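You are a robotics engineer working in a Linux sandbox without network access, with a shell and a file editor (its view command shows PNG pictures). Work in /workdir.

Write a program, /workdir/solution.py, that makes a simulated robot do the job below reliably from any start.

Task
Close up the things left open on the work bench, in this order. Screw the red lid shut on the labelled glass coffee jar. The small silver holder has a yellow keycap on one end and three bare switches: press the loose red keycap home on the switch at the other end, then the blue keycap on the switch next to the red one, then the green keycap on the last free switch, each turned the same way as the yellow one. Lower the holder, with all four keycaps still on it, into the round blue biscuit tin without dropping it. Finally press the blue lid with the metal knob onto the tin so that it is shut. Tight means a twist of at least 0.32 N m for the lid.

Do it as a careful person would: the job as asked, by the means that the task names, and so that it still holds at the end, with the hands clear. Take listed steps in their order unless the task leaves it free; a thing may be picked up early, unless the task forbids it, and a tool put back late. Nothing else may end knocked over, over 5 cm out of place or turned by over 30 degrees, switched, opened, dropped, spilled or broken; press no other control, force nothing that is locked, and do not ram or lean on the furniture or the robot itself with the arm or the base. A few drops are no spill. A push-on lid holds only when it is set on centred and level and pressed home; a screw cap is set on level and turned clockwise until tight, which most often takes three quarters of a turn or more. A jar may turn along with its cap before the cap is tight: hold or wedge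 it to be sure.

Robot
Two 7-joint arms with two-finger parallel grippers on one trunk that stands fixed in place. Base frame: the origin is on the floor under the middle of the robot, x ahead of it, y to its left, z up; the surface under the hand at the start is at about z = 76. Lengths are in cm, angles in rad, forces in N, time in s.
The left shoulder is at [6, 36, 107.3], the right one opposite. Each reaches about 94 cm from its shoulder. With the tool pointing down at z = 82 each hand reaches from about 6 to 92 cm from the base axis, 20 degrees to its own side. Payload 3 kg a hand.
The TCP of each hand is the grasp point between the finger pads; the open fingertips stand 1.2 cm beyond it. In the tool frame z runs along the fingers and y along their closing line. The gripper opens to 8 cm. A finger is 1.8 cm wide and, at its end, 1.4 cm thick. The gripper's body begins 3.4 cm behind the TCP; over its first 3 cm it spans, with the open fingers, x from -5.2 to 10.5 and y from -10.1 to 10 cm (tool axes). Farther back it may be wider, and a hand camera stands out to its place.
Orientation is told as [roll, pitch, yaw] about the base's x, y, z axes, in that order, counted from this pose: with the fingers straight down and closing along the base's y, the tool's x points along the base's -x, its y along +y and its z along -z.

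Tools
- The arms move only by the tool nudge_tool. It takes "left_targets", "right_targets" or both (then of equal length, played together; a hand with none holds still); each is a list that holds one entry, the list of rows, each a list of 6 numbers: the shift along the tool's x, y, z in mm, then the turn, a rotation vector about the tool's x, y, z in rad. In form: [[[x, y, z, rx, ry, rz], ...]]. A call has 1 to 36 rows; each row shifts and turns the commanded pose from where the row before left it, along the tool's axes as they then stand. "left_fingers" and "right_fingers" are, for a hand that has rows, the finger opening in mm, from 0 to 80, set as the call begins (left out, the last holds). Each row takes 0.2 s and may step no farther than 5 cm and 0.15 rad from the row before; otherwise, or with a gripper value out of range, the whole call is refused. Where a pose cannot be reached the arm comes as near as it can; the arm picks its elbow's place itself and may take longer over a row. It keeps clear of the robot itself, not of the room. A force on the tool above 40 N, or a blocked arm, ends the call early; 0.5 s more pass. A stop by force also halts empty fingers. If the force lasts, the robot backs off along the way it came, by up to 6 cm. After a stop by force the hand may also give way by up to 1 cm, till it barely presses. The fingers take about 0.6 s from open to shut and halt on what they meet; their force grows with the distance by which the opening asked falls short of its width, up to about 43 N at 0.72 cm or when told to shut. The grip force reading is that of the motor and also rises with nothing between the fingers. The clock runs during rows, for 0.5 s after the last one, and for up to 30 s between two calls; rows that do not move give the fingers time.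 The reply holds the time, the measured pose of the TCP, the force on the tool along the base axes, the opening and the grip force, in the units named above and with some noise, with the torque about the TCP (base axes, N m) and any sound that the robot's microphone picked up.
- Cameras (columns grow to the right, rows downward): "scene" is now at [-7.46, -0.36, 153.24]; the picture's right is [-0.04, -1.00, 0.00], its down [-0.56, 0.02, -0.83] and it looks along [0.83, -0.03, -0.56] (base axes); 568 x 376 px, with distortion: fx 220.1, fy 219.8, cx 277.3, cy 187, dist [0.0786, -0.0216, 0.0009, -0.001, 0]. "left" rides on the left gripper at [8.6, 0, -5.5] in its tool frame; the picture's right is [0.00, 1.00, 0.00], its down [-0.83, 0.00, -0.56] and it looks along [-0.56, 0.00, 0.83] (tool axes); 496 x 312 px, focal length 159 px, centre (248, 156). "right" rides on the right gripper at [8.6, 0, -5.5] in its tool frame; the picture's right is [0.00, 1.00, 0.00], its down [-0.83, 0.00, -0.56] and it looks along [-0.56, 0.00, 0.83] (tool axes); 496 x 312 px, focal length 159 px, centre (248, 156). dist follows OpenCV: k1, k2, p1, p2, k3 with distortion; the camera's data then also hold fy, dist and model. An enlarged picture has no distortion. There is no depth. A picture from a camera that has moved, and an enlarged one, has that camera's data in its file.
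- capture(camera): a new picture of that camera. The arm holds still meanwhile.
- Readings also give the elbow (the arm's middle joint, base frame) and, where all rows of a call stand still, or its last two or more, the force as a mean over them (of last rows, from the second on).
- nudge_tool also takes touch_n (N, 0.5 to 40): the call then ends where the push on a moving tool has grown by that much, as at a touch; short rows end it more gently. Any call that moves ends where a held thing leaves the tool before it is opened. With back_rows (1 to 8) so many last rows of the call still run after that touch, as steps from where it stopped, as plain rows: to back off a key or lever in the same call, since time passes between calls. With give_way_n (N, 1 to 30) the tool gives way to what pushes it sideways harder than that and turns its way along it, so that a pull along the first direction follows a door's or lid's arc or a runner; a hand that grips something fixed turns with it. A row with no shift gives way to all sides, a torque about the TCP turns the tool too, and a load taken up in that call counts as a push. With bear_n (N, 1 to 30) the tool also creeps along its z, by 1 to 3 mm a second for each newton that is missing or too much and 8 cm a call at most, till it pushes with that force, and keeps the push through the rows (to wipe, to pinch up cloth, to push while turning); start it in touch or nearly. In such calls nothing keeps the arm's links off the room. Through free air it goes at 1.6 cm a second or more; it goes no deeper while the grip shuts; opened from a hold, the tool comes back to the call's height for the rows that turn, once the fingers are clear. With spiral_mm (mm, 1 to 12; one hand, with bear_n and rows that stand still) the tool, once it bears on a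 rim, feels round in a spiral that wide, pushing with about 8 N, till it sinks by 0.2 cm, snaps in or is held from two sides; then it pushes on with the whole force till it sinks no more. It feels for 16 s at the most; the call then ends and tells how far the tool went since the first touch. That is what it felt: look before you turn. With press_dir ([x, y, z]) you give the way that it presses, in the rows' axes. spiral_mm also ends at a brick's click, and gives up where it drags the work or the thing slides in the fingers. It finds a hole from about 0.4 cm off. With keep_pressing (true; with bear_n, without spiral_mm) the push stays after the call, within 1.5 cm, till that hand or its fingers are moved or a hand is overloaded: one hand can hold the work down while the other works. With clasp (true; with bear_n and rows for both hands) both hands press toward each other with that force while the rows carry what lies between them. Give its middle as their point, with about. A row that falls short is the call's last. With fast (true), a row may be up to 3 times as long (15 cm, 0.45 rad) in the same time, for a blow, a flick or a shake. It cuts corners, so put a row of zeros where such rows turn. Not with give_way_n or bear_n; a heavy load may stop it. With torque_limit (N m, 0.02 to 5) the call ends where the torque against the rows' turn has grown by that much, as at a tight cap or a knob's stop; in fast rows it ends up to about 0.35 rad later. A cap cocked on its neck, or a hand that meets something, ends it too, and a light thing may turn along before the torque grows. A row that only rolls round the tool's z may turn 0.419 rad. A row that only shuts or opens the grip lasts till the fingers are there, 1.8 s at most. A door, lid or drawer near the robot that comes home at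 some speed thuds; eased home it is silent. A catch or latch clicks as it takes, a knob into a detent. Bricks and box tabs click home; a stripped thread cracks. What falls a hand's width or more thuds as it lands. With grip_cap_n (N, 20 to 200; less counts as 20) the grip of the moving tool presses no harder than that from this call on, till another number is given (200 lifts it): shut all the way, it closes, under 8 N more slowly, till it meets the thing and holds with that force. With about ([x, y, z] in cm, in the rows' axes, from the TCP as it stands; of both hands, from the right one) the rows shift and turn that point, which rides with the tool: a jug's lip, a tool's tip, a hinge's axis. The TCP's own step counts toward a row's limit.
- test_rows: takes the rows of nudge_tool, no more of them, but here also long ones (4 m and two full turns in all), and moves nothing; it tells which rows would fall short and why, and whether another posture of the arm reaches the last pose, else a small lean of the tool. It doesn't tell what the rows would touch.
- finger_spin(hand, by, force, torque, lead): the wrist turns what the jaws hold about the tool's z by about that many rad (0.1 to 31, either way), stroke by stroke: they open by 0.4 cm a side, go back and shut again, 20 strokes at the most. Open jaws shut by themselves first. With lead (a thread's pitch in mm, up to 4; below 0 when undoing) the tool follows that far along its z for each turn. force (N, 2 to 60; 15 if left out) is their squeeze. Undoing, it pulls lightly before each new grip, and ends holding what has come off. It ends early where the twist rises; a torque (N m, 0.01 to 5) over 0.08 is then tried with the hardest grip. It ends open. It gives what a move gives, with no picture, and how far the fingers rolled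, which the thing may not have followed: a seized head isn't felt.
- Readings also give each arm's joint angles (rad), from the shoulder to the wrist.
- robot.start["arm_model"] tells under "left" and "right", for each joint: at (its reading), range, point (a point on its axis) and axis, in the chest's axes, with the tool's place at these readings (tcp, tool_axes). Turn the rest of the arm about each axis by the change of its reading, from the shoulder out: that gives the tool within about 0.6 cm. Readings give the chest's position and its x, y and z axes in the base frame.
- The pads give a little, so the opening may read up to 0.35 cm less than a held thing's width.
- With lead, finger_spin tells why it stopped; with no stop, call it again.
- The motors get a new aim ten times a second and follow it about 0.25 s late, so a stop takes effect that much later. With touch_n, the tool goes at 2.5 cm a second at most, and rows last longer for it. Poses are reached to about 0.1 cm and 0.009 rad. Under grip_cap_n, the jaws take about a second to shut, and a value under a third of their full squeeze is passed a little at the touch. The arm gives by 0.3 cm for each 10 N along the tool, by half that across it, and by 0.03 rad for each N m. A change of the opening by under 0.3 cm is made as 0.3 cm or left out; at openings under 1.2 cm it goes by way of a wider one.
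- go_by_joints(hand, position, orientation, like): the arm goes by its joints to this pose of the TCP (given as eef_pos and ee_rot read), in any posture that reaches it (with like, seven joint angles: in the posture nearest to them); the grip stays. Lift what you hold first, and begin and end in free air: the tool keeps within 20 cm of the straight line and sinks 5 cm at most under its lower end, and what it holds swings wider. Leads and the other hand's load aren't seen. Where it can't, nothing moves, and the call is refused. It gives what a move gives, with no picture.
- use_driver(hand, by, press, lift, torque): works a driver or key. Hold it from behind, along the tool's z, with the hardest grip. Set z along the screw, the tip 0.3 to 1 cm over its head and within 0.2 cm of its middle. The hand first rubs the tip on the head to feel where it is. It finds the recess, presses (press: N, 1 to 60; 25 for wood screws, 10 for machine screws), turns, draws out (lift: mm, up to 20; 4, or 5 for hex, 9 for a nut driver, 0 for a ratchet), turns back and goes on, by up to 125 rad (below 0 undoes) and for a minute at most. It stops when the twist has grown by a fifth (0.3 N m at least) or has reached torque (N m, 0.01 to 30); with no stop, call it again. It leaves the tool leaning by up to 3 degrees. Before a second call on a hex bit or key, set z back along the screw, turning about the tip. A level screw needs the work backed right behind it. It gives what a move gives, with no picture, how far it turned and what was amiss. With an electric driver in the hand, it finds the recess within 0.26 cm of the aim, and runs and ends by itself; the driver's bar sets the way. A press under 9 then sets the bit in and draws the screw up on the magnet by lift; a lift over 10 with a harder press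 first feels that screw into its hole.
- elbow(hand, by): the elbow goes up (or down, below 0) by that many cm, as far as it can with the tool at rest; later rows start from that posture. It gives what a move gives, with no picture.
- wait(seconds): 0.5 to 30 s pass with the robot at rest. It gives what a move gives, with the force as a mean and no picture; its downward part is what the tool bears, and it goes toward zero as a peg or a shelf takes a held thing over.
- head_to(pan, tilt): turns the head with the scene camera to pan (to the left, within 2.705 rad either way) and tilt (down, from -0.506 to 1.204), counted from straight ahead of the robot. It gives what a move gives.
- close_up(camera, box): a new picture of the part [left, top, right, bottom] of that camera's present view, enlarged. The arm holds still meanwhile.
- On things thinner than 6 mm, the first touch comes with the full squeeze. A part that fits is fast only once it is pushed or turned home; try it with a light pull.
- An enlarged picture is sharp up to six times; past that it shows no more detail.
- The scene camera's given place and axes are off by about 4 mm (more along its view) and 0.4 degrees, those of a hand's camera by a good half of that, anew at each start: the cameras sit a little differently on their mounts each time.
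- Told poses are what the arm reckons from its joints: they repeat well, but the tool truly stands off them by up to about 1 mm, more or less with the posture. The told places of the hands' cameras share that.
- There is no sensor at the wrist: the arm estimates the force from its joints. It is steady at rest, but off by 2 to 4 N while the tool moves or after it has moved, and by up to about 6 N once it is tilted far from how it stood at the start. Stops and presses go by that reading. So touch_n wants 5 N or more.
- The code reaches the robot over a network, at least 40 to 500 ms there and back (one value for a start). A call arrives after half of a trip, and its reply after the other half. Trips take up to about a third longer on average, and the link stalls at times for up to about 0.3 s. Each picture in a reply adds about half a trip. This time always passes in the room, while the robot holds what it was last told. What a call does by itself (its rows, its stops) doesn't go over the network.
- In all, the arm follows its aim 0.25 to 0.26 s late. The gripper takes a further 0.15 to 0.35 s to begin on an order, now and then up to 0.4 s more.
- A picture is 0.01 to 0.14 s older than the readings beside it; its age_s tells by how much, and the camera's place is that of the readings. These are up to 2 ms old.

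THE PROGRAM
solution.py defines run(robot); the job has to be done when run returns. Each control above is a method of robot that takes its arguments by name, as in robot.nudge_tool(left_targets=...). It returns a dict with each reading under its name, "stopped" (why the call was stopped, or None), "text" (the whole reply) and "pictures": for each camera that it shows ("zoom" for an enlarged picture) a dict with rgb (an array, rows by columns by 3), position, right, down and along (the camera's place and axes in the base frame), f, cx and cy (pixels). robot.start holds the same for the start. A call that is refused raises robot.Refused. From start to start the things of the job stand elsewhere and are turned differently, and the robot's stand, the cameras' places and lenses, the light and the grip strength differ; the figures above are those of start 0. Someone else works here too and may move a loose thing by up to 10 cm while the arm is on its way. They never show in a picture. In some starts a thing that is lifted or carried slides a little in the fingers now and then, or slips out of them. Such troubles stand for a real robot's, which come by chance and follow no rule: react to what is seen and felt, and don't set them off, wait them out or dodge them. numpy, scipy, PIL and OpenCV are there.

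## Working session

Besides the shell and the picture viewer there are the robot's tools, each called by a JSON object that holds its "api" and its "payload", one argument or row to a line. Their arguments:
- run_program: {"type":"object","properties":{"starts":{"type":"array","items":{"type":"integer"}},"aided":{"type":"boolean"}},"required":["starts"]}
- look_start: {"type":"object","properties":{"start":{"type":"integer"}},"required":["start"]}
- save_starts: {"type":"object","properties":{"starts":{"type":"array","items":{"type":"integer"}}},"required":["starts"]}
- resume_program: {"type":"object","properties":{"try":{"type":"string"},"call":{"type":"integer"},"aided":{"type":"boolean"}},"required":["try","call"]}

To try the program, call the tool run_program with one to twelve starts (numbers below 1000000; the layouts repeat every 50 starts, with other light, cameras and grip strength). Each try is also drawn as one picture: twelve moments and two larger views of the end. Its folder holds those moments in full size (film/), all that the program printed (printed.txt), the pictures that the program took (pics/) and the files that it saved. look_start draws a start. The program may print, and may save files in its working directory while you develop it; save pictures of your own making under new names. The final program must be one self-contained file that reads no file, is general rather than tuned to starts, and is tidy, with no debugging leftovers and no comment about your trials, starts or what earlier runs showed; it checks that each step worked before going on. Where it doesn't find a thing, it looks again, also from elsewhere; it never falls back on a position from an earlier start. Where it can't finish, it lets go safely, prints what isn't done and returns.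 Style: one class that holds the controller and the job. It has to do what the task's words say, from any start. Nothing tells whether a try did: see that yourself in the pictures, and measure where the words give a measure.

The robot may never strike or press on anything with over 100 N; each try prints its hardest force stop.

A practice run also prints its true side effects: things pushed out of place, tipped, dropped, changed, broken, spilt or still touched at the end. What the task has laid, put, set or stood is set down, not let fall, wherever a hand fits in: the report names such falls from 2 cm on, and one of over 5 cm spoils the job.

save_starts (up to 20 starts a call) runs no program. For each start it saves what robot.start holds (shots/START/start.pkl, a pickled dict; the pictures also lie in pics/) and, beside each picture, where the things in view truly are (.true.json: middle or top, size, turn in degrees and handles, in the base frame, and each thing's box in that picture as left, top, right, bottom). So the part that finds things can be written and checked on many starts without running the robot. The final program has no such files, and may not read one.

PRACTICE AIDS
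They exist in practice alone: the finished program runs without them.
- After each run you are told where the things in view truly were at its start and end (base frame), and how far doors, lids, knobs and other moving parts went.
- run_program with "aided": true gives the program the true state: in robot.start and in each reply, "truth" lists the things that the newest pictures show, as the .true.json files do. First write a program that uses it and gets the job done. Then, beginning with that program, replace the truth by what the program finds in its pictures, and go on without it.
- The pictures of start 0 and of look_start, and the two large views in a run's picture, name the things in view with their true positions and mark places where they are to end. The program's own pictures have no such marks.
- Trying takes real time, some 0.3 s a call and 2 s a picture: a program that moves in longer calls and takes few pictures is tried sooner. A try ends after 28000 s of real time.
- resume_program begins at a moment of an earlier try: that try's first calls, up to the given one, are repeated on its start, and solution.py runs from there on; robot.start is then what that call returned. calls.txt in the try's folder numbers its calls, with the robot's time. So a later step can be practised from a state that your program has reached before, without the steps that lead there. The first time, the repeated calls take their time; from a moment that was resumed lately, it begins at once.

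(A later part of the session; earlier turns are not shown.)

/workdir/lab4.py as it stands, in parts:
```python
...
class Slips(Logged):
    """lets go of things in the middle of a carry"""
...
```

```bash
cd /workdir && grep -h "twist_tight" runs/041_start104/log.txt runs/041_start729/log.txt | cut -c1-260; sed -n 300,332p runs/041_start104/log.txt | cut -c1-200
```

```text
 94 251.7 l set_fingers<twist_tight<tighten_lid [46.13 40.04 92.13  1.23 -0.01  0.  ] F [-1.8, -2.3, -0.9] Tz 0.04 g 6.44 37.7  
 95 256.6 l twist_tight<tighten_lid<close_jar [46.14 40.03 92.11  0.8  -0.   -0.  ] F [-3.7, -2.5, -0.3] Tz 0.01 g 6.44 37.4  ['stopped in row 13 (left hand): the torque grew by the amount asked; the commanded pose is now the measured one']
 96 258.1 l twist_tight<tighten_lid<close_jar [46.11 40.04 92.11  0.77 -0.   -0.  ] F [-3.4, -1.2, -0.3] Tz 0.17 g 6.44 37.5  ['stopped in row 3 (left hand): the torque grew by the amount asked; the commanded pose is now the measured one']
 97 259.7 l set_fingers<twist_tight<tighten_lid [46.11 40.04 92.11  0.77 -0.    0.  ] F [-2.7, -0.7, -0.6] Tz 0.17 g 7.99 0.1  
 95 230.2 l set_fingers<twist_tight<tighten_lid [45.21 25.61 92.08  1.36 -0.   -0.  ] F [-0.8, 0.3, 0.5] Tz 0.1 g 6.51 35.4  
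 96 235.7 l twist_tight<tighten_lid<close_jar [45.3  25.57 92.05  0.91 -0.   -0.  ] F [0.4, 1.9, 1.8] Tz -0.02 g 6.51 34.6  ['stopped in row 13 (left hand): the torque grew by the amount asked; the commanded pose is now the measured one']
 97 236.9 l twist_tight<tighten_lid<close_jar [45.34 25.55 92.04  0.87  0.   -0.  ] F [1.0, 0.5, 2.2] Tz 0.04 g 6.51 34.8  ['stopped in row 4 (left hand): the torque grew by the amount asked; the commanded pose is now the measured one']
 98 238.3 l set_fingers<twist_tight<tighten_lid [45.34 25.55 92.04  0.87  0.   -0.  ] F [0.5, 0.8, 2.1] Tz 0.11 g 7.99 0.1  
204 close_up left green keycap
      blob green 3.1
      locate Q 0.81 [67.73 -1.5  76.    0.83  0.    0.  ]
      locate Q 0.95 [67.73 -1.49 76.    0.82  0.    0.  ]
      read_letter [0.95 0.27 0.7  0.22]
      ERR left green keycap [0.13 0.01] yaw 0.003 tilt 0 seen 0.0 76.0 [76.0, 76.9]
205 462.1 l travel<fetch<fit_keycap [67.75 -1.44 81.73 -1.97 -0.   -0.  ] F [-3.0, -1.4, -0.6] Tz 0.13 g 2.81 0.0  
206 close_up left green keycap
      blob green 3.5
      locate Q 0.98 [67.74 -1.51 76.    0.82  0.    0.  ]
      locate Q 0.98 [67.74 -1.5  76.    0.8   0.    0.  ]
      read_letter [0.95 0.27 0.66 0.24]
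      ERR left green keycap [ 0.14 -0.01] yaw 0.004 tilt 0 seen 0.0 76.0 [76.0, 76.9]
207 463.6 l take<fetch<fit_keycap [67.76 -1.44 81.75 -1.96  0.   -0.  ] F [-3.0, -1.5, -0.3] Tz 0.11 g 2.81 0.1  
208 466.5 l lower<take<fetch [67.77 -1.49 77.59 -1.96  0.   -0.  ] F [-2.8, -1.1, -1.6] Tz 0.29 g 2.81 0.0  
209 468.1 l set_fingers<pinch_keycap<take [67.76 -1.48 77.58 -1.96  0.   -0.  ] F [-2.8, -1.0, -1.7] Tz 0.29 g 1.91 0.1  
210 470.3 l pinch_keycap<take<fetch [67.8  -1.5  77.24 -1.97  0.    0.  ] F [-4.9, 0.7, 5.4] Tz 0.22 g 1.88 0.1  
211 471.5 l pinch_keycap<take<fetch [67.79 -1.5  77.24 -1.96  0.   -0.  ] F [-2.1, -1.1, -0.1] Tz 0.23 g 1.91 0.1  
212 473.3 l set_fingers<pinch_keycap<take [67.79 -1.47 77.29 -1.97 -0.   -0.  ] F [-2.2, -1.3, 1.7] Tz 0.19 g 1.62 10.3  
213 475.1 l pinch_keycap<take<fetch [67.76 -1.47 77.7  -1.96  0.   -0.  ] F [-1.8, -1.3, -1.3] Tz 0.04 g 1.62 10.2  
214 476.6 l lower<put_back<fetch [67.78 -1.48 77.34 -1.97  0.   -0.  ] F [-2.2, -1.1, -1.3] Tz 0.09 g 1.62 11.2 ([67.6, -1.7, 76.7], 9) 
215 478.4 l set_fingers<open_hand<let_go [67.79 -1.48 77.33 -1.96  0.   -0.  ] F [-2.4, -1.3, -1.4] Tz 0.11 g 2.84 0.0  
216 480.2 l let_go<put_back<fetch [67.76 -1.46 81.34 -1.96  0.   -0.  ] F [-2.5, -2.4, -2.2] Tz 0.16 g 2.84 0.0  
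217 close_up left green keycap
      blob green 3.4
      locate Q 0.89 [67.78 -1.81 76.   -5.16  0.    0.  ]
      locate Q 0.92 [67.78 -1.8  76.   -5.15  0.    0.  ]
      read_letter [0.95 0.26 0.76 0.24]
      ERR left green keycap [ 0.08 -0.  ] yaw 0.001 tilt 0 seen 0.0 76.0 [76.0, 76.9]
TROUBLE the green keycap lies awkwardly
PRINT trouble: the green keycap lies awkwardly
218 482.6 l set_fingers<recover<_run_code [67.76 -1.46 81.32 -1.96  0.   -0.  ] F [-2.5, -2.1, -2.3] Tz 0.17 g 4.03 0.1  
219 485.2 l recover<_run_code<_run_module_as_main [67.76 -1.45 98.02 -1.96  0.   -0.  ] F [-1.1, -3.4, -0.5] Tz 0.09 g 4.03 0.2  
```

```bash
cd /workdir && sed -n 385,421p runs/041_start729/log.txt | cut -c1-200; echo ...; sed -n 455,483p runs/041_start729/log.txt | cut -c1-200
```

```text
247 461.2 r set_fingers<pinch_keycap<take [70.67 -4.93 77.48 -0.97 -0.    0.  ] F [0.6, -0.4, 0.7] Tz 0.01 g 1.92 0.0  
248 463.2 r pinch_keycap<take<fetch [70.68 -4.91 77.27 -0.97 -0.    0.  ] F [0.2, -1.5, 8.0] Tz 0.0 g 1.94 0.2  
249 464.1 r pinch_keycap<take<fetch [70.69 -4.9  77.27 -0.97 -0.    0.  ] F [0.8, -0.4, 3.6] Tz -0.04 g 1.92 0.0  
250 465.5 r set_fingers<pinch_keycap<take [70.64 -4.88 77.32 -0.97 -0.    0.  ] F [0.0, -0.9, 4.3] Tz -0.03 g 1.62 9.2  
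251 467.1 r pinch_keycap<take<fetch [70.65 -4.95 77.79 -0.97 -0.    0.  ] F [0.5, -0.5, 0.9] Tz -0.23 g 1.49 4.1  
252 close_up right heldgreen keycap
      INHAND green keycap q 0.94 [-0.07  0.01  0.66] roll 0.001 ('true', array([ 0.02, -0.  ,  1.29]), 0)
253 468.4 r lower<put_back<fetch [70.7  -4.93 77.41 -0.97 -0.    0.  ] F [-0.3, -0.8, 3.5] Tz -0.1 g 1.59 8.8 ([70.6, -4.9, 76.5], 0) 
254 470.0 r set_fingers<open_hand<let_go [70.69 -4.93 77.31 -0.97 -0.    0.  ] F [0.4, -0.1, 0.3] Tz -0.05 g 2.78 0.0  
255 471.6 r let_go<put_back<fetch [70.67 -4.95 81.33 -0.97 -0.    0.  ] F [0.1, 0.4, 0.0] Tz -0.13 g 2.78 0.1  
256 close_up right green keycap
      blob green 3.3
      locate Q 0.86 [70.64 -4.94 76.   -0.97  0.    0.  ]
      locate Q 0.97 [70.65 -4.92 76.   -0.97  0.    0.  ]
      read_letter [0.95 0.27 0.73 0.24]
      ERR right green keycap [ 0.05 -0.02] yaw -0.013 tilt 0 seen 0.0 76.0 [76.0, 76.9]
257 473.3 r travel<fetch<fit_keycap [70.69 -4.94 81.59 -0.97 -0.    0.  ] F [0.5, -0.3, -0.5] Tz -0.17 g 2.78 0.1  
258 close_up right green keycap
      blob green 3.2
      locate Q 0.89 [70.65 -4.93 76.   -0.97  0.    0.  ]
      locate Q 0.95 [70.66 -4.92 76.   -0.97  0.    0.  ]
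      read_letter [0.96 0.26 0.74 0.24]
      ERR right green keycap [ 0.06 -0.02] yaw -0.014 tilt 0 seen 0.0 76.0 [76.0, 76.9]
259 474.3 r take<fetch<fit_keycap [70.68 -4.94 81.59 -0.98 -0.    0.  ] F [0.7, -0.2, -0.5] Tz -0.07 g 2.78 0.1  
260 476.9 r lower<take<fetch [70.71 -4.91 77.46 -0.98 -0.    0.  ] F [-0.4, 0.9, 0.6] Tz 0.01 g 2.78 0.0  
261 477.6 r settle<take<fetch [70.57 -4.92 77.54 -0.98 -0.    0.  ] F [-0.3, 0.7, -0.1] Tz -0.02 g 2.78 0.1  
262 478.4 r settle<take<fetch [70.66 -4.91 77.55 -0.97  0.   -0.  ] F [-0.3, 0.2, 0.0] Tz -0.01 g 2.78 0.1  
263 479.6 r set_fingers<pinch_keycap<take [70.66 -4.92 77.54 -0.97  0.   -0.  ] F [-0.3, 0.1, -0.2] Tz -0.02 g 2.0 0.1  
264 481.6 r pinch_keycap<take<fetch [70.69 -4.93 77.24 -0.97  0.    0.  ] F [-4.3, -1.9, 8.3] Tz -0.09 g 1.92 0.1  
265 482.5 r pinch_keycap<take<fetch [70.67 -4.94 77.24 -0.97  0.   -0.  ] F [-1.4, -0.5, 2.8] Tz -0.07 g 1.97 0.0  
266 483.9 r set_fingers<pinch_keycap<take [70.69 -4.92 77.24 -0.97  0.    0.  ] F [-0.8, 0.0, 2.9] Tz -0.05 g 1.65 10.2  
267 485.5 r pinch_keycap<take<fetch [70.69 -5.   77.7  -0.97  0.    0.  ] F [0.1, 0.3, -1.1] Tz -0.08 g 1.62 10.1  
268 close_up right heldgreen keycap
      INHAND green keycap q 1.00 [ 0.09 -0.02  0.02] roll -0.107 ('true', array([0.03, 0.1 , 0.8 ]), 6)
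269 488.6 r travel<hover_over_switch<put_on_switch [69.92  4.49 80.78 -0.79  0.   -0.  ] F [0.7, -2.0, 0.8] Tz -0.01 g 1.35 0.0 ([69.6, 3.4, 78.3], 16) ['stopped in row 12 (right hand): the held thing
TROUBLE the green keycap slipped
PRINT trouble: the green keycap slipped
...
      search ['blue lid'] 0.97 [ 50.25 -10.75   0.  ]
      search ['holder'] 0.54 [68.75  5.75  5.41]
      search ['green keycap'] 0.24 [88.   29.75  0.  ]
      search ['raised green keycap'] 0.82 [69.5   3.75  0.  ]
299 556.7 r travel<park<travel [ 33.08 -56.09 107.91   0.     0.     0.  ] F [1.1, 0.8, -0.1] Tz -0.15 g 2.54 0.0  
300 557.7 l raise_elbow<travel<look_into_jar [ 33.02  56.02 107.96  -0.     0.     0.  ] F [-0.6, 0.8, -0.2] Tz 0.09 g 2.83 0.1  ['left hand out of reach, approached as far as the arm can: row 1']
301 563.1 l travel<look_into_jar<find_things [41.78 44.83 97.73  2.1  -0.    0.  ] F [0.9, 1.4, 0.4] Tz 0.17 g 2.83 0.0  
302 close_up left jar
      locate Q 0.45 [45.23 39.23 76.    0.    0.    0.  ]
      ERR left jar [-0.07  0.23] yaw 0.000 tilt 0 seen 0.0 76.0 [76.0, 92.3]
      FOUND ['jar [-0.07  0.23] yaw 0.000 tilt 0', 'tin [ 0.25 -0.25] yaw 0.000 tilt 0', 'blue lid [-0.25  0.25] yaw 0.000 tilt 0', 'holder [-0.35  0.25] yaw -0.070 tilt 0', 'green keycap [-0.1   0.35
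303 568.0 l travel<inspect<fit_keycap [69.59  3.86 82.91  0.79  0.    0.  ] F [-0.1, -0.6, 0.5] Tz 0.0 g 2.83 0.0  
304 close_up left green keycap
      blob green 3.3
      locate Q 0.80 [69.54  3.49 77.92 -0.77  0.    0.  ]
      read_letter [0.49 0.22 0.86 0.2 ]
      ERR left green keycap [-0.06  0.09] yaw -3.127 tilt 16 seen 0.0 77.92 [77.6, 79.0]
305 573.7 l travel<park<travel [ 32.91  55.94 107.96   0.     0.01  -0.  ] F [0.0, 1.2, 0.8] Tz 0.1 g 2.83 0.1  
306 575.3 r raise_elbow<travel<fetch [ 33.11 -56.13 107.94  -0.     0.     0.  ] F [-0.2, 0.2, -0.5] Tz 0.0 g 2.54 0.1  ['right hand out of reach, approached as far as the arm can: row 1']
307 581.7 r travel<fetch<fit_keycap [69.56  3.38 83.23  2.37 -0.   -0.  ] F [0.4, -0.1, 0.1] Tz -0.09 g 2.86 0.0  
308 close_up right green keycap
      blob green 3.5
      locate Q 0.65 [69.8   3.31 77.92  2.43  0.    0.  ]
      read_letter [0.67 0.19 0.23 0.09]
      locate Q 0.51 [69.95  3.12 77.92  2.54  0.    0.  ]
      locate Q 0.64 [70.31  2.85 77.92  2.7   0.    0.  ]
      ERR right green keycap [ 0.29 -0.23] yaw -0.087 tilt 16 seen None 77.92 [77.6, 79.0]
TROUBLE the green keycap lies awkwardly
PRINT trouble: the green keycap lies awkwardly
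```

```bash
cd /workdir && grep -H "slipped\|held thing" runs/*/log.txt | grep -v PRINT | cut -c1-230; grep -l "slipped" runs/*/printed.txt; sed -n 483,560p runs/041_start729/log.txt | grep -v "search\|capture\|overview" | cut -c1-200
```

```text
runs/025_start1/log.txt:164 277.7 l travel<set_down<relocate [68.06  2.67 81.43 -1.57  0.    0.01] F [0.9, -1.3, -0.3] Tz 0.09 g 1.33 0.1 ([64.6, 0.8, 76.9], 166) ['stopped in row 6 (left hand): the held thing left the tool; the c
runs/025_start1/log.txt:TROUBLE the green keycap slipped
runs/025_start2/log.txt:105 204.7 l travel<hover_over_switch<fit_keycap [69.86 16.44 81.29 -0.98  0.   -0.  ] F [2.0, 1.5, 1.0] Tz -0.05 g 1.25 0.1 ([67.3, 14.8, 76.9], 35) ['stopped in row 14 (left hand): the held thing left the 
runs/025_start2/log.txt:TROUBLE the red keycap slipped
runs/025_start2/log.txt:165 310.2 l travel<hover_over_switch<fit_keycap [68.79  8.92 81.39 -2.94  0.    0.  ] F [-0.9, 1.3, -0.5] Tz -0.16 g 1.23 0.0 ([68.8, 8.9, 78.6], 0) ['stopped in row 33 (left hand): the held thing left the 
runs/025_start2/log.txt:TROUBLE the blue keycap slipped
runs/025_start3/log.txt:276 406.0 r travel<hover_over_switch<fit_keycap [68.92 -3.18 82.37 -0.59  0.01 -0.  ] F [-0.3, -0.5, 1.2] Tz -0.1 g 1.18 0.1 ([72.3, 0.2, 76.5], 1) ['stopped in row 7 (right hand): the held thing left the t
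runs/025_start3/log.txt:TROUBLE the green keycap slipped
runs/026_start0/log.txt: 24  45.5 l set_fingers<trial<_run_code [60.97 19.92 77.25  0.    0.    0.  ] F [0.0, 0.9, 0.8] Tz -0.03 g 1.57 39.2  ['stopped in row 3 (left hand): the held thing left the tool; the commanded pose is now 
runs/026_start0/log.txt: 82 151.7 l trial<_run_code<_run_module_as_main [60.92 19.38 78.18  0.71 -0.   -0.  ] F [0.2, 0.8, 0.5] Tz -0.25 g 1.25 0.2  ['stopped in row 6 (left hand): the held thing left the tool; the commanded pose 
runs/026_start0/log.txt:105 181.3 l trial<_run_code<_run_module_as_main [60.9  19.43 78.36  0.71 -0.    0.  ] F [-0.3, 0.7, 0.7] Tz -0.16 g 1.3 3.4  ['stopped in row 6 (left hand): the held thing left the tool; the commanded pose 
runs/026_start0/log.txt:134 217.7 l trial<_run_code<_run_module_as_main [60.45 19.67 78.18  0.72 -0.    0.  ] F [0.9, 0.8, 1.5] Tz -0.21 g 0.29 0.1  ['stopped in row 6 (left hand): the held thing left the tool; the commanded pose 
runs/026_start0/log.txt:196 318.9 l trial<_run_code<_run_module_as_main [61.42 18.7  78.2   0.68  0.   -0.  ] F [1.1, 1.2, 1.1] Tz -0.17 g 1.28 0.0  ['stopped in row 6 (left hand): the held thing left the tool; the commanded pose 
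runs/026_start0/log.txt:224 352.5 l trial<_run_code<_run_module_as_main [61.53 18.63 78.3   0.68 -0.    0.  ] F [0.7, 1.4, -0.8] Tz 0.11 g 0.0 0.3  ['stopped in row 5 (left hand): the held thing left the tool; the commanded pose i
runs/026_start0/log.txt:249 382.9 l trial<_run_code<_run_module_as_main [61.55 18.42 78.18  0.68 -0.01  0.  ] F [1.5, 0.6, 0.3] Tz -0.1 g 1.36 0.1  ['stopped in row 6 (left hand): the held thing left the tool; the commanded pose i
runs/026_start0/log.txt:316 489.3 l trial<_run_code<_run_module_as_main [62.85 17.41 78.18  0.61  0.    0.  ] F [1.7, 0.8, 0.7] Tz -0.22 g 1.28 0.1  ['stopped in row 6 (left hand): the held thing left the tool; the commanded pose 
runs/026_start0/log.txt:344 521.8 l trial<_run_code<_run_module_as_main [62.79 17.32 78.32  0.61  0.01 -0.  ] F [1.4, 0.8, -0.2] Tz -0.18 g 1.33 0.0  ['stopped in row 5 (left hand): the held thing left the tool; the commanded pose
runs/027_start0/log.txt: 11  16.3 l set_fingers<trial<_run_code [60.97 19.98 77.24 -0.    0.    0.  ] F [-0.3, 1.6, 0.9] Tz -0.09 g 1.57 39.0  ['stopped in row 3 (left hand): the held thing left the tool; the commanded pose is now
runs/027_start0/log.txt: 55  98.9 l set_fingers<trial<_run_code [61.03 19.77 77.24  0.    0.    0.  ] F [1.3, -0.1, 1.7] Tz 0.0 g 1.57 38.9  ['stopped in row 3 (left hand): the held thing left the tool; the commanded pose is now t
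runs/027_start0/log.txt:105 194.3 l trial<_run_code<_run_module_as_main [60.86 19.52 77.81 -0.02  0.    0.  ] F [0.6, 0.6, -0.4] Tz -0.08 g 1.57 0.1  ['stopped in row 6 (left hand): the held thing left the tool; the commanded pose
runs/027_start0/log.txt:115 208.7 l trial<_run_code<_run_module_as_main [60.89 19.44 77.84 -1.59  0.    0.  ] F [2.0, 0.3, -0.3] Tz -0.13 g 1.59 0.1  ['stopped in row 6 (left hand): the held thing left the tool; the commanded pose
runs/027_start0/log.txt:126 225.9 l trial<_run_code<_run_module_as_main [60.9  19.73 77.9   0.36 -0.   -0.  ] F [0.9, 0.2, 3.3] Tz -0.13 g 1.45 2.2  ['stopped in row 7 (left hand): the held thing left the tool; the commanded pose 
runs/027_start0/log.txt:246 441.0 l set_fingers<trial<_run_code [61.08 19.34 77.24  0.38 -0.    0.  ] F [0.7, 0.2, -0.6] Tz 0.15 g 1.57 42.6  ['stopped in row 3 (left hand): the held thing left the tool; the commanded pose is now 
runs/027_start0/log.txt:388 717.8 l set_fingers<trial<_run_code [61.31 19.04 77.67  0.38 -0.01 -0.  ] F [-0.2, 3.4, 7.8] Tz -0.33 g 1.42 31.8  ['stopped in row 3 (left hand): the held thing left the tool; the commanded pose is now
runs/027_start0/log.txt:403 739.6 l trial<_run_code<_run_module_as_main [61.31 18.65 77.78 -0.98 -0.   -0.  ] F [1.1, 0.0, -1.0] Tz 0.0 g 1.62 0.0  ['stopped in row 9 (left hand): the held thing left the tool; the commanded pose i
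runs/027_start4/log.txt: 12  23.7 l set_fingers<trial<_run_code [61.01 20.03 77.16  0.    0.    0.  ] F [-2.3, 0.3, -1.4] Tz -0.05 g 1.68 4.1  ['stopped in row 3 (left hand): the held thing left the tool; the commanded pose is now
runs/027_start4/log.txt: 23  51.1 l set_fingers<trial<_run_code [60.99 19.96 77.17 -1.57  0.    0.  ] F [-1.1, 0.3, -0.5] Tz -0.01 g 1.59 25.5  ['stopped in row 3 (left hand): the held thing left the tool; the commanded pose is no
runs/027_start4/log.txt: 73 166.1 l set_fingers<trial<_run_code [60.92 20.43 77.16 -1.57  0.   -0.  ] F [-3.1, 0.7, 0.3] Tz -0.05 g 1.59 27.4  ['stopped in row 3 (left hand): the held thing left the tool; the commanded pose is now
runs/027_start4/log.txt:307 703.8 l set_fingers<trial<_run_code [61.78 21.36 77.67 -1.59  0.    0.  ] F [-7.0, 0.9, 9.6] Tz -0.05 g 1.4 27.9  ['stopped in row 3 (left hand): the held thing left the tool; the commanded pose is now 
runs/027_start4/log.txt:334 760.4 l trial<_run_code<_run_module_as_main [61.8  21.63 77.82 -1.59  0.    0.  ] F [-2.7, 0.1, 0.5] Tz -0.19 g 1.45 2.8  ['stopped in row 17 (left hand): the held thing left the tool; the commanded pos
runs/027_start4/log.txt:356 808.1 l set_fingers<trial<_run_code [61.82 21.51 77.17 -1.57  0.    0.  ] F [-2.3, -0.1, 1.0] Tz -0.08 g 1.68 3.7  ['stopped in row 3 (left hand): the held thing left the tool; the commanded pose is now
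runs/027_start4/log.txt:392 892.2 l trial<_run_code<_run_module_as_main [62.06 21.9  77.79  0.41  0.    0.  ] F [-2.6, 0.3, -1.7] Tz -0.08 g 1.55 0.1  ['stopped in row 7 (left hand): the held thing left the tool; the commanded pos
runs/027_start4/log.txt:402 911.0 l set_fingers<trial<_run_code [62.08 21.87 77.17 -1.14 -0.    0.  ] F [-2.7, 1.2, 0.2] Tz -0.12 g 1.59 28.2  ['stopped in row 3 (left hand): the held thing left the tool; the commanded pose is now
runs/028_start2/log.txt:TROUBLE the green keycap slipped
runs/028_start5/log.txt:TROUBLE the green keycap slipped
runs/028_start6/log.txt:252 409.3 r pinch_keycap<take<fetch [61.07  9.98 78.18  0.   -0.    0.  ] F [-1.2, -1.0, 3.7] Tz 0.0 g 1.41 0.1  ['stopped in row 5 (right hand): the held thing left the tool; the commanded pose is now the 
runs/028_start6/log.txt:583 897.0 r travel<hover_over_switch<fit_keycap [71.17 -2.17 80.81  0.49  0.    0.  ] F [-0.5, 1.2, 0.2] Tz -0.07 g 1.37 0.1 ([71.1, -2.2, 78.6], 0) ['stopped in row 15 (right hand): the held thing left the
runs/028_start6/log.txt:TROUBLE the blue keycap slipped
runs/029_start4/log.txt: 50  95.3 l set_fingers<pinch_keycap<skew [61.54 20.1  77.18 -0.18 -0.    0.  ] F [-2.7, 1.0, -1.3] Tz -0.01 g 1.64 5.6  ['stopped in row 1 (left hand): the held thing left the tool; the commanded pose is n
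runs/029_start4/log.txt:110 211.4 l pinch_keycap<skew<_run_code [62.03 20.32 77.21 -0.17 -0.01 -0.  ] F [-2.5, 1.6, -1.5] Tz -0.07 g 1.86 0.1  ['stopped in row 2 (left hand): the held thing left the tool; the commanded pose is now
runs/029_start4/log.txt:112 215.7 l pinch_keycap<skew<_run_code [62.04 20.33 78.09 -0.17 -0.01  0.  ] F [-2.7, 0.9, 3.4] Tz -0.01 g 1.39 0.1  ['stopped in row 5 (left hand): the held thing left the tool; the commanded pose is now 
runs/029_start4/log.txt:123 237.7 l set_fingers<pinch_keycap<skew [62.19 19.76 77.48  0.43  0.   -0.  ] F [-2.7, 0.5, 2.8] Tz -0.03 g 1.56 3.5  ['stopped in row 3 (left hand): the held thing left the tool; the commanded pose is no
runs/029_start4/log.txt:168 325.4 l pinch_keycap<skew<_run_code [61.78 19.66 77.31 -0.2  -0.    0.  ] F [-1.6, 1.0, -1.5] Tz -0.08 g 1.94 0.1  ['stopped in row 2 (left hand): the held thing left the tool; the commanded pose is now
runs/029_start4/log.txt:181 351.1 l pinch_keycap<skew<_run_code [61.88 19.76 78.08  0.39 -0.    0.  ] F [-0.9, 1.3, 4.7] Tz -0.19 g 0.54 0.1  ['stopped in row 2 (left hand): the held thing left the tool; the commanded pose is now 
runs/029_start4/log.txt:227 438.9 l pinch_keycap<skew<_run_code [61.81 19.52 77.17 -0.19 -0.   -0.  ] F [-0.8, 0.5, -0.5] Tz -0.05 g 1.86 0.1  ['stopped in row 2 (left hand): the held thing left the tool; the commanded pose is now
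runs/029_start4/log.txt:229 443.1 l pinch_keycap<skew<_run_code [61.83 19.55 78.08 -0.19  0.    0.  ] F [-0.9, 0.0, -0.2] Tz -0.21 g 1.41 0.0  ['stopped in row 5 (left hand): the held thing left the tool; the commanded pose is now
runs/029_start4/log.txt:241 465.7 l pinch_keycap<skew<_run_code [61.95 19.16 77.78  0.41 -0.   -0.  ] F [-2.9, -0.4, 1.5] Tz 0.0 g 1.42 7.0  ['stopped in row 3 (left hand): the held thing left the tool; the commanded pose is now t
runs/030_start10/log.txt:160 265.1 l travel<set_down<relocate [73.44  2.11 81.2  -1.42 -0.   -0.  ] F [-0.2, -0.2, -0.2] Tz 0.13 g 1.44 6.0 ([73.5, 2.0, 79.8], 10) ['stopped in row 5 (left hand): the held thing left the tool; the 
runs/030_start10/log.txt:TROUBLE the green keycap slipped
runs/030_start11/log.txt:210 336.0 l travel<hover_over_switch<fit_keycap [70.2  -3.8  80.79 -2.38  0.    0.  ] F [-0.8, 1.0, -2.1] Tz -0.1 g 1.4 0.1 ([66.3, -0.2, 76.8], 101) ['stopped in row 6 (left hand): the held thing left the
runs/030_start11/log.txt:TROUBLE the green keycap slipped
runs/034_start10/log.txt:199 371.9 l travel<set_down<relocate [63.77  5.99 78.86 -1.39  0.01 -0.  ] F [1.6, -1.0, 0.0] Tz -0.2 g 1.26 0.0 ([64.3, 6.1, 76.5], 0) ['stopped in row 18 (left hand): the held thing left the tool; the co
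runs/034_start10/log.txt:TROUBLE the green keycap slipped
runs/034_start15/log.txt:208 382.9 l pinch_keycap<take<fetch [69.17 -4.99 78.17 -1.57  0.   -0.  ] F [-2.4, 0.4, 1.5] Tz 0.02 g 1.41 0.1  ['stopped in row 5 (left hand): the held thing left the tool; the commanded pose is now the 
runs/035_start53/log.txt:455 983.5 l pinch_keycap<take<fetch [69.08 -4.99 77.83 -1.57  0.   -0.  ] F [-1.0, -2.1, -1.4] Tz -0.06 g 1.46 4.6  ['stopped in row 5 (left hand): the held thing left the tool; the commanded pose is now t
runs/036_start17/log.txt:179 400.3 l pinch_keycap<take<fetch [66.06 10.03 78.16  0.01  0.01  0.  ] F [-0.5, 0.2, 0.1] Tz -0.18 g 1.39 0.1  ['stopped in row 5 (left hand): the held thing left the tool; the commanded pose is now the
runs/038_start20016/log.txt:150 354.9 l pinch_keycap<take<fetch [64.31  9.94 77.74  0.37  0.    0.  ] F [0.8, 1.0, 3.5] Tz -0.04 g 1.44 5.9  ['stopped in row 5 (left hand): the held thing left the tool; the commanded pose is now t
runs/038_start29/log.txt:245 593.3 r travel<hover_over_switch<put_on_switch [67.7  -4.99 79.65  0.98 -0.    0.  ] F [0.4, -1.2, -1.0] Tz -0.11 g 1.37 0.0  ['stopped in row 2 (right hand): the held thing left the tool; the commande
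runs/038_start29/log.txt:TROUBLE the green keycap slipped
runs/038_start300009/log.txt:236 443.1 r pinch_keycap<take<fetch [68.86 -7.18 77.26 -0.41  0.   -0.  ] F [0.1, 0.5, 0.4] Tz 0.12 g 1.93 0.1  ['stopped in row 2 (right hand): the held thing left the tool; the commanded pose is now 
runs/039_start20016/log.txt:281 568.1 l travel<hover_over_switch<put_on_switch [67.59 -3.48 79.16 -1.07 -0.    0.  ] F [-0.4, 2.3, 0.1] Tz -0.05 g 1.33 0.0 ([67.7, -3.8, 76.5], 0) ['stopped in row 7 (left hand): the held thing lef
runs/039_start20016/log.txt:TROUBLE the green keycap slipped
runs/039_start5011/log.txt:240 439.6 l pinch_keycap<take<fetch [61.23 15.09 78.18 -0.01 -0.    0.  ] F [-0.4, -0.1, 8.0] Tz 0.11 g 0.0 0.0  ['stopped in row 5 (left hand): the held thing left the tool; the commanded pose is now th
runs/039_start52/log.txt:121 299.4 l pinch_keycap<take<fetch [68.9  20.04 77.55  0.33  0.    0.  ] F [-0.1, 0.0, -2.3] Tz -0.15 g 1.6 34.6  ['stopped in row 3 (left hand): the held thing left the tool; the commanded pose is now th
runs/040_start50/log.txt:221 475.6 l pinch_keycap<take<fetch [68.95  0.   77.68 -1.56  0.   -0.  ] F [-0.2, 1.2, 2.1] Tz -0.08 g 1.51 3.2  ['stopped in row 5 (left hand): the held thing left the tool; the commanded pose is now the
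runs/041_start421/log.txt:154 357.7 r pinch_keycap<take<fetch [66.07  9.99 78.17  0.01  0.    0.  ] F [0.3, -3.2, 1.9] Tz -0.07 g 1.39 0.0  ['stopped in row 5 (right hand): the held thing left the tool; the commanded pose is now t
runs/041_start523/log.txt:202 427.3 l pinch_keycap<take<fetch [69.05 -0.   78.22 -1.76 -0.    0.01] F [-0.1, -3.6, 6.2] Tz 0.05 g 0.0 0.0  ['stopped in row 5 (left hand): the held thing left the tool; the commanded pose is now the
runs/041_start627/log.txt:278 494.6 l pinch_keycap<take<fetch [65.56  0.25 77.31 -1.1   0.01  0.  ] F [-0.9, -1.4, 1.4] Tz 0.04 g 1.94 0.1  ['stopped in row 2 (left hand): the held thing left the tool; the commanded pose is now th
runs/041_start729/log.txt:269 488.6 r travel<hover_over_switch<put_on_switch [69.92  4.49 80.78 -0.79  0.   -0.  ] F [0.7, -2.0, 0.8] Tz -0.01 g 1.35 0.0 ([69.6, 3.4, 78.3], 16) ['stopped in row 12 (right hand): the held thing lef
runs/041_start729/log.txt:TROUBLE the green keycap slipped
runs/041_start729/log.txt:471 866.4 l pinch_keycap<take<fetch [65.2  -1.4  78.08 -1.   -0.01  0.  ] F [-0.1, 0.3, 4.3] Tz 0.27 g 1.46 0.1  ['stopped in row 5 (left hand): the held thing left the tool; the commanded pose is now the
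runs/025_start1/printed.txt
runs/025_start2/printed.txt
runs/025_start3/printed.txt
runs/028_start2/printed.txt
runs/028_start5/printed.txt
runs/028_start6/printed.txt
runs/030_start10/printed.txt
runs/030_start11/printed.txt
runs/034_start10/printed.txt
runs/038_start29/printed.txt
runs/039_start20016/printed.txt
runs/041_start729/printed.txt
PRINT trouble: the green keycap lies awkwardly
309 586.0 r set_fingers<recover<_run_code [69.55  3.37 83.24  2.37 -0.   -0.  ] F [0.4, -0.2, 0.1] Tz -0.08 g 4.05 0.0  
310 588.2 r recover<_run_code<_run_module_as_main [69.56  3.34 97.97  2.37 -0.   -0.  ] F [0.3, -1.0, -0.2] Tz -0.13 g 4.05 0.2  
311 593.4 r travel<park<travel [ 33.05 -56.16 107.96  -0.     0.     0.  ] F [0.8, 0.7, 0.5] Tz -0.12 g 4.05 0.0  
      mount_error [-0.11 -0.11  0.13 -0.13  0.    0.04]
324 621.6 l travel<park<travel [ 32.94  56.08 107.91  -0.     0.    -0.01] F [1.0, -0.7, 0.5] Tz 0.23 g 2.83 0.2  
      mount_error [-0.13  0.09  0.15 -0.1  -0.08  0.05]
337 657.0 r travel<park<travel [ 33.18 -56.12 108.02   0.    -0.     0.  ] F [-0.2, -0.2, 0.3] Tz 0.02 g 4.05 0.0  
338 658.5 r settle<travel<park [ 33.   -56.13 107.91   0.    -0.     0.  ] F [-0.1, -0.1, 0.5] Tz -0.09 g 4.05 0.1  
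339 659.9 l raise_elbow<travel<look_into_jar [ 33.05  55.96 107.98   0.     0.    -0.  ] F [0.3, 0.2, 0.3] Tz 0.18 g 2.83 0.0  ['left hand out of reach, approached as far as the arm can: row 1']
340 665.2 l travel<look_into_jar<find_things [41.07 45.32 97.76  2.1   0.    0.01] F [-1.1, 0.9, 1.9] Tz 0.09 g 2.83 0.0  
341 close_up left jar
      locate Q 0.73 [45.33 39.04 76.    0.    0.    0.  ]
      ERR left jar [0.03 0.04] yaw 0.000 tilt 0 seen 0.0 76.0 [76.0, 92.3]
      FOUND ['jar [0.03 0.04] yaw 0.000 tilt 0', 'tin [0. 0.] yaw 0.000 tilt 0', 'blue lid [-0.25 -0.5 ] yaw 0.000 tilt 0', 'holder [-0.1  0. ] yaw -0.070 tilt 0', 'green keycap [-0.1  0.1] yaw 0.785 
342 670.2 l travel<park<travel [ 33.04  56.07 107.99   0.     0.    -0.  ] F [0.8, 0.2, 2.0] Tz 0.19 g 2.83 0.1  
343 671.7 r raise_elbow<travel<low_views [ 33.03 -56.09 107.95   0.    -0.     0.  ] F [0.4, -0.2, 0.7] Tz -0.05 g 4.05 0.1  ['right hand out of reach, approached as far as the arm can: row 1']
344 677.9 r travel<low_views<survey [69.24  4.32 81.85 -1.13  0.   -0.  ] F [-0.6, -0.3, 0.2] Tz -0.1 g 4.05 0.1  
346 682.0 r travel<low_views<survey [69.27  4.28 81.86  0.47  0.    0.  ] F [-0.8, 0.2, 0.7] Tz -0.1 g 4.05 0.0  
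347 682.8 r settle<travel<low_views [69.25  4.41 81.94  0.47  0.01  0.  ] F [-0.7, -0.1, 0.6] Tz -0.08 g 4.05 0.0  
349 686.9 r travel<low_views<survey [69.27  4.41 81.93  2.07  0.    0.  ] F [0.5, 0.1, 0.0] Tz -0.15 g 4.05 0.1  
351 688.5 r raise_elbow<travel<low_views [69.27  4.44 81.91  2.07 -0.    0.  ] F [0.5, 0.1, -0.3] Tz -0.27 g 4.05 0.1  ['right hand out of reach, approached as far as the arm can: row 1']
352 692.5 r travel<low_views<survey [69.3   4.47 81.94  3.67  0.    0.  ] F [-0.9, 0.2, 0.1] Tz 0.01 g 4.05 0.0  
      mount_error [-0.13  0.1   0.15 -0.09 -0.08  0.04]
354 704.6 r travel<park<travel [ 34.18 -54.07 107.92   0.12  -0.01   0.  ] F [0.2, -0.1, 0.9] Tz -0.08 g 4.05 0.0  
355 705.4 r travel<park<travel [ 32.95 -56.09 107.93   0.    -0.01   0.  ] F [-0.4, 0.7, -0.3] Tz -0.12 g 4.05 0.1  
356 711.2 l travel<low_views<survey [69.3   4.61 81.94  1.24  0.    0.  ] F [-1.1, 0.2, 1.5] Tz 0.16 g 2.83 0.0  
358 715.3 l travel<low_views<survey [69.37  4.54 81.91 -0.36  0.    0.  ] F [0.0, 1.2, -0.2] Tz 0.17 g 2.83 0.0  
360 716.8 l raise_elbow<travel<low_views [69.36  4.57 81.95 -0.36  0.    0.  ] F [-0.4, 1.7, -0.1] Tz 0.1 g 2.83 0.1  ['left hand out of reach, approached as far as the arm can: row 1']
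361 720.7 l travel<low_views<survey [69.33  4.59 81.94 -1.96 -0.   -0.  ] F [-1.2, 0.8, 1.7] Tz 0.07 g 2.83 0.1  
363 724.8 l travel<low_views<survey [69.35  4.56 81.9  -3.56 -0.   -0.  ] F [-0.4, 1.1, 1.8] Tz 0.16 g 2.83 0.1  
      mount_error [-0.09 -0.18  0.31 -0.13 -0.01  0.03]
365 731.1 l raise_elbow<travel<inspect [69.36  4.61 81.93 -3.56 -0.    0.  ] F [-0.1, 0.2, 1.2] Tz 0.08 g 2.83 0.2  ['left hand out of reach, approached as far as the arm can: row 1']
366 733.1 l travel<inspect<fit_keycap [69.59  3.58 82.97 -3.14 -0.    0.  ] F [-2.0, 0.8, 2.4] Tz 0.08 g 2.83 0.0  
367 close_up left green keycap
      blob green 3.6
      locate Q 0.73 [69.76  3.54 77.92  0.9   0.    0.  ]
      read_letter [0.25 0.59 0.27 0.28]
```

```bash
cd /workdir && cat > solution.py <<'E'
import sys; sys.path.insert(0,'/workdir')
import lab4
def run(robot): lab4.Slips(robot).run()
E
```

```text
(no output)
```

{"api": "run_program", "payload": {
  "starts": [51,105,208,311],
  "aided": true
}}

```text
start 51: the program ran to its end; ended at 1329 s after 674 calls; force stops 3, the hardest at 40 N; side effects: none; picture: runs/042_start51/film.png
truly, at the start (base frame, cm): coffee jar middle [54.3, 52.3, 84.1], turned -140.0 degrees; keycap holder middle [68.3, 6.3, 77.0], turned -161.0 degrees; biscuit tin middle [70.0, -17.0, 80.2], turned -90.0 degrees; lid middle [49.0, 24.0, 77.3], turned -90.0 degrees; test button middle [75.0, 36.2, 78.1], slid to -0.0 (shut 0.0, open 0.2); blue keycap middle [61.0, 20.0, 76.5], turned 0.0 degrees; cell tester middle [75.0, 34.0, 77.8], turned -90.0 degrees; red keycap middle [69.0, 20.0, 76.5], turned 0.0 degrees; yellow keycap middle [64.6, 5.0, 78.5], turned -161.0 degrees; green keycap middle [69.0, 0.0, 76.5], turned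 0.0 degrees; lid middle [50.5, -6.0, 77.7], turned -90.0 degrees; charger switch middle [77.0, 46.6, 78.9], turned to 10.0 degrees (shut 10.0, open -10.0); notebook middle [98.8, -19.1, 127.6], turned -93.0 degrees; cell charger middle [82.0, 50.0, 78.1], turned -90.0 degrees; microfibre cloth middle [95.9, 37.4, 127.0], its own corners [[82.4, 54.3, 122.8], [82.9, 22.1, 122.3], [111.2, 21.2, 127.4], [111.4, 53.5, 127.3]], 94% lying open; power bank box middle [92.8, 9.4, 136.5], turned -69.0 degrees
truly, at the end (base frame, cm): coffee jar middle [54.5, 50.9, 84.1], turned -155.0 degrees; biscuit tin middle [70.6, -16.5, 80.2], turned -90.0 degrees; lid middle [54.5, 50.9, 91.3], turned 99.0 degrees; cross screwdriver middle [45.0, -55.0, 77.5], turned -90.0 degrees; spare orange thumb stick middle [57.2, -54.6, 81.1], turned to 0.0 degrees (shut 0.0, open 22.0); spare blue thumb stick middle [57.2, -48.9, 81.1], turned to 0.0 degrees (shut 0.0, open 22.0); game controller middle [55.9, -52.0, 78.2], turned -90.0 degrees; spare direction pad middle [58.1, -47.1, 80.3], slid to -0.0 (shut 0.0, open 0.2)
truly, parts that move: test button slides from 0 (shut) to 2 (open) mm: -0 at the start, -0 to -0 on the way, -0 at the end; charger switch turns from 10 (shut) to -10 (open) degrees: 10 at the start, 10 to 10 on the way, 10 at the end; spare orange thumb stick turns from 0 (shut) to 22 (open) degrees: 0 at the start, 0 to 0 on the way, 0 at the end; spare blue thumb stick turns from 0 (shut) to 22 (open) degrees: 0 at the start, 0 to 0 on the way, 0 at the end; spare direction pad slides from 0 (shut) to 2 (open) mm: -0 at the start, -0 to -0 on the way, -0 at the end; spare next bumper slides from 0 (shut) to 1 (open) mm: -0 at the start, -0 to -0 on the way, -0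 at the end; spare back bumper slides from 0 (shut) to 1 (open) mm: -0 at the start, -0 to -0 on the way, -0 at the end; spare throttle trigger slides from 0 (shut) to 4 (open) mm: -0 at the start, -0 to -0 on the way, -0 at the end
trouble: the red lid slipped
trouble: the jar slipped
trouble: the holder slipped
trouble: the blue lid slipped

start 105: the program ran to its end; ended at 1320 s after 686 calls; force stops 2, the hardest at 40 N; side effects: none; picture: runs/042_start105/film.png
truly, at the start (base frame, cm): coffee jar middle [55.4, 28.8, 84.1], turned 157.0 degrees; keycap holder middle [63.9, 9.9, 77.0], turned 173.0 degrees; biscuit tin middle [65.0, -17.0, 80.2], turned -90.0 degrees; blue keycap middle [56.0, 20.0, 76.5], turned 0.0 degrees; lid middle [44.0, 24.0, 77.3], turned -90.0 degrees; red keycap middle [64.0, 20.0, 76.5], turned 0.0 degrees; yellow keycap middle [60.0, 10.4, 78.5], turned 173.0 degrees; test button middle [70.0, 36.2, 78.1], slid to -0.0 (shut 0.0, open 0.2); cell tester middle [70.0, 34.0, 77.8], turned -90.0 degrees; notebook middle [93.8, -19.1, 127.6], turned -93.0 degrees; charger switch middle [72.0, 46.6, 78.9], turned to 10.0 degrees (shut 10.0, open -10.0); lid middle [45.5, -6.0, 77.7], turned -90.0 degrees; green keycap middle [64.0, 0.0, 76.5], turned 0.0 degrees; controller dock middle [84.0, -26.0, 78.1], turned -90.0 degrees; spare direction pad middle [53.1, -47.1, 80.3], slid to -0.0 (shut 0.0, open 0.2); spare back bumper middle [55.5, -48.0, 79.8], slid to -0.0 (shut 0.0, open 0.1)
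truly, at the end (base frame, cm): coffee jar middle [56.0, 29.2, 84.1], turned 137.0 degrees; biscuit tin middle [65.4, -16.8, 80.2], turned -90.0 degrees; cross screwdriver middle [40.0, -55.0, 77.5], turned -90.0 degrees; spare orange thumb stick middle [52.2, -54.6, 81.1], turned to 0.0 degrees (shut 0.0, open 22.0); game controller middle [50.9, -52.0, 78.2], turned -90.0 degrees; spare direction pad middle [53.1, -47.1, 80.3], slid to -0.0 (shut 0.0, open 0.2); lid middle [56.0, 29.2, 91.3], turned 66.0 degrees
truly, parts that move: test button slides from 0 (shut) to 2 (open) mm: -0 at the start, -0 to -0 on the way, -0 at the end; charger switch turns from 10 (shut) to -10 (open) degrees: 10 at the start, 10 to 10 on the way, 10 at the end; spare direction pad slides from 0 (shut) to 2 (open) mm: -0 at the start, -0 to -0 on the way, -0 at the end; spare back bumper slides from 0 (shut) to 1 (open) mm: -0 at the start, -0 to -0 on the way, -0 at the end; spare orange thumb stick turns from 0 (shut) to 22 (open) degrees: 0 at the start, 0 to 0 on the way, 0 at the end; spare blue thumb stick turns from 0 (shut) to 22 (open) degrees: 0 at the start, 0 to 0 on the way, 0 at the end; spare next bumper slides from 0 (shut) to 1 (open) mm: -0 at the start, -0 to -0 on the way, -0 at the end; spare throttle trigger slides from 0 (shut) to 4 (open) mm: -0 at the start, -0 to -0 on the way, -0 at the end
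trouble: the red lid slipped
trouble: the jar slipped
trouble: the holder slipped
trouble: the blue lid slipped

start 208: the program ran to its end; ended at 1003 s after 446 calls; force stops 1, the hardest at 40 N; side effects: none; picture: runs/042_start208/film.png
truly, at the start (base frame, cm): coffee jar middle [40.8, 29.8, 84.1], turned 145.0 degrees; keycap holder middle [67.0, 7.9, 77.0], turned -156.0 degrees; biscuit tin middle [65.0, -22.0, 80.2], turned -90.0 degrees; lid middle [45.5, -11.0, 77.7], turned -90.0 degrees; microfibre cloth middle [90.9, 32.4, 127.0], its own corners [[77.4, 49.3, 122.8], [77.9, 17.1, 122.3], [106.2, 16.2, 127.4], [106.4, 48.5, 127.3]], 94% lying open; spare direction pad middle [53.1, -52.1, 80.3], slid to -0.0 (shut 0.0, open 0.2); spare blue thumb stick middle [52.2, -53.9, 81.1], turned to 0.0 degrees (shut 0.0, open 22.0); power bank box middle [87.8, 4.4, 136.5], turned -69.0 degrees; lid middle [44.0, 19.0, 77.3], turned -90.0 degrees; blue keycap middle [56.0, 15.0, 76.5], turned 0.0 degrees; red keycap middle [64.0, 15.0, 76.5], turned 0.0 degrees; yellow keycap middle [63.4, 6.3, 78.5], turned -156.0 degrees; test button middle [70.0, 31.2, 78.1], slid to -0.0 (shut 0.0, open 0.2); green keycap middle [64.0, -5.0, 76.5], turned 0.0 degrees; cell tester middle [70.0, 29.0, 77.8], turned -90.0 degrees; notebook middle [93.8, -24.1, 127.6], turned -93.0 degrees
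truly, at the end (base frame, cm): coffee jar middle [40.7, 30.0, 84.1], turned 130.0 degrees; biscuit tin middle [65.4, -21.6, 80.2], turned -90.0 degrees; cross screwdriver middle [40.0, -60.0, 77.5], turned -90.0 degrees; lid middle [40.7, 30.0, 91.3], turned 14.0 degrees; spare blue thumb stick middle [52.2, -53.9, 81.1], turned to 0.0 degrees (shut 0.0, open 22.0); spare orange thumb stick middle [52.2, -59.6, 81.1], turned to 0.0 degrees (shut 0.0, open 22.0); game controller middle [50.9, -57.0, 78.2], turned -90.0 degrees
truly, parts that move: spare direction pad slides from 0 (shut) to 2 (open) mm: -0 at the start, -0 to -0 on the way, -0 at the end; spare blue thumb stick turns from 0 (shut) to 22 (open) degrees: 0 at the start, 0 to 0 on the way, 0 at the end; test button slides from 0 (shut) to 2 (open) mm: -0 at the start, -0 to -0 on the way, -0 at the end; spare orange thumb stick turns from 0 (shut) to 22 (open) degrees: 0 at the start, 0 to 0 on the way, 0 at the end; charger switch turns from 10 (shut) to -10 (open) degrees: 10 at the start, 10 to 10 on the way, 10 at the end; kitchen scale tare button slides from 0 (shut) to 2 (open) mm: -0 at the start, -0 to -0 on the way, -0 at the end; spare back bumper slides from 0 (shut) to 1 (open) mm: -0 at the start, -0 to -0 on the way, -0 at the end; spare brake trigger slides from 0 (shut) to 4 (open) mm: -0 at the start, -0 to -0 on the way, -0 at the end
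trouble: the red lid slipped
trouble: the holder slipped
trouble: the blue lid slipped

start 311: the program ran to its end; ended at 1020 s after 494 calls; force stops 2, the hardest at 40 N; side effects: none; picture: runs/042_start311/film.png
truly, at the start (base frame, cm): coffee jar middle [78.0, 17.3, 84.1], turned 147.0 degrees; keycap holder middle [75.4, 0.4, 77.0], turned -12.0 degrees; biscuit tin middle [70.0, -22.0, 80.2], turned -90.0 degrees; lid middle [49.0, 19.0, 77.3], turned -90.0 degrees; blue keycap middle [61.0, 15.0, 76.5], turned 0.0 degrees; red keycap middle [69.0, 15.0, 76.5], turned 0.0 degrees; cell tester middle [75.0, 29.0, 77.8], turned -90.0 degrees; lid middle [50.5, -11.0, 77.7], turned -90.0 degrees; charger switch middle [77.0, 41.6, 78.9], turned to 10.0 degrees (shut 10.0, open -10.0); spare direction pad middle [58.1, -52.1, 80.3], slid to -0.0 (shut 0.0, open 0.2); notebook middle [98.8, -24.1, 127.6], turned -93.0 degrees; spare blue thumb stick middle [57.2, -53.9, 81.1], turned to 0.0 degrees (shut 0.0, open 22.0)
truly, at the end (base frame, cm): coffee jar middle [78.8, 16.1, 84.1], turned 144.0 degrees; biscuit tin middle [69.6, -22.2, 80.2], turned -90.0 degrees; cross screwdriver middle [45.0, -60.0, 77.5], turned -90.0 degrees; game controller middle [55.9, -57.0, 78.2], turned -90.0 degrees
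truly, parts that move: charger switch turns from 10 (shut) to -10 (open) degrees: 10 at the start, 10 to 10 on the way, 10 at the end; spare direction pad slides from 0 (shut) to 2 (open) mm: -0 at the start, -0 to -0 on the way, -0 at the end; spare blue thumb stick turns from 0 (shut) to 22 (open) degrees: 0 at the start, 0 to 0 on the way, 0 at the end; spare orange thumb stick turns from 0 (shut) to 22 (open) degrees: 0 at the start, 0 to 0 on the way, 0 at the end; test button slides from 0 (shut) to 2 (open) mm: -0 at the start, -0 to -0 on the way, -0 at the end; spare back bumper slides from 0 (shut) to 1 (open) mm: -0 at the start, -0 to -0 on the way, -0 at the end; tester bay spring slides from 0 (shut) to 3 (open) mm: -0 at the start, -0 to -0 on the way, -0 at the end; charger bay two spring slides from 0 (shut) to 3 (open) mm: -0 at the start, -0 to -0 on the way, -0 at the end
trouble: the red lid slipped
trouble: the jar slipped
trouble: the holder slipped
trouble: the blue lid slipped
```

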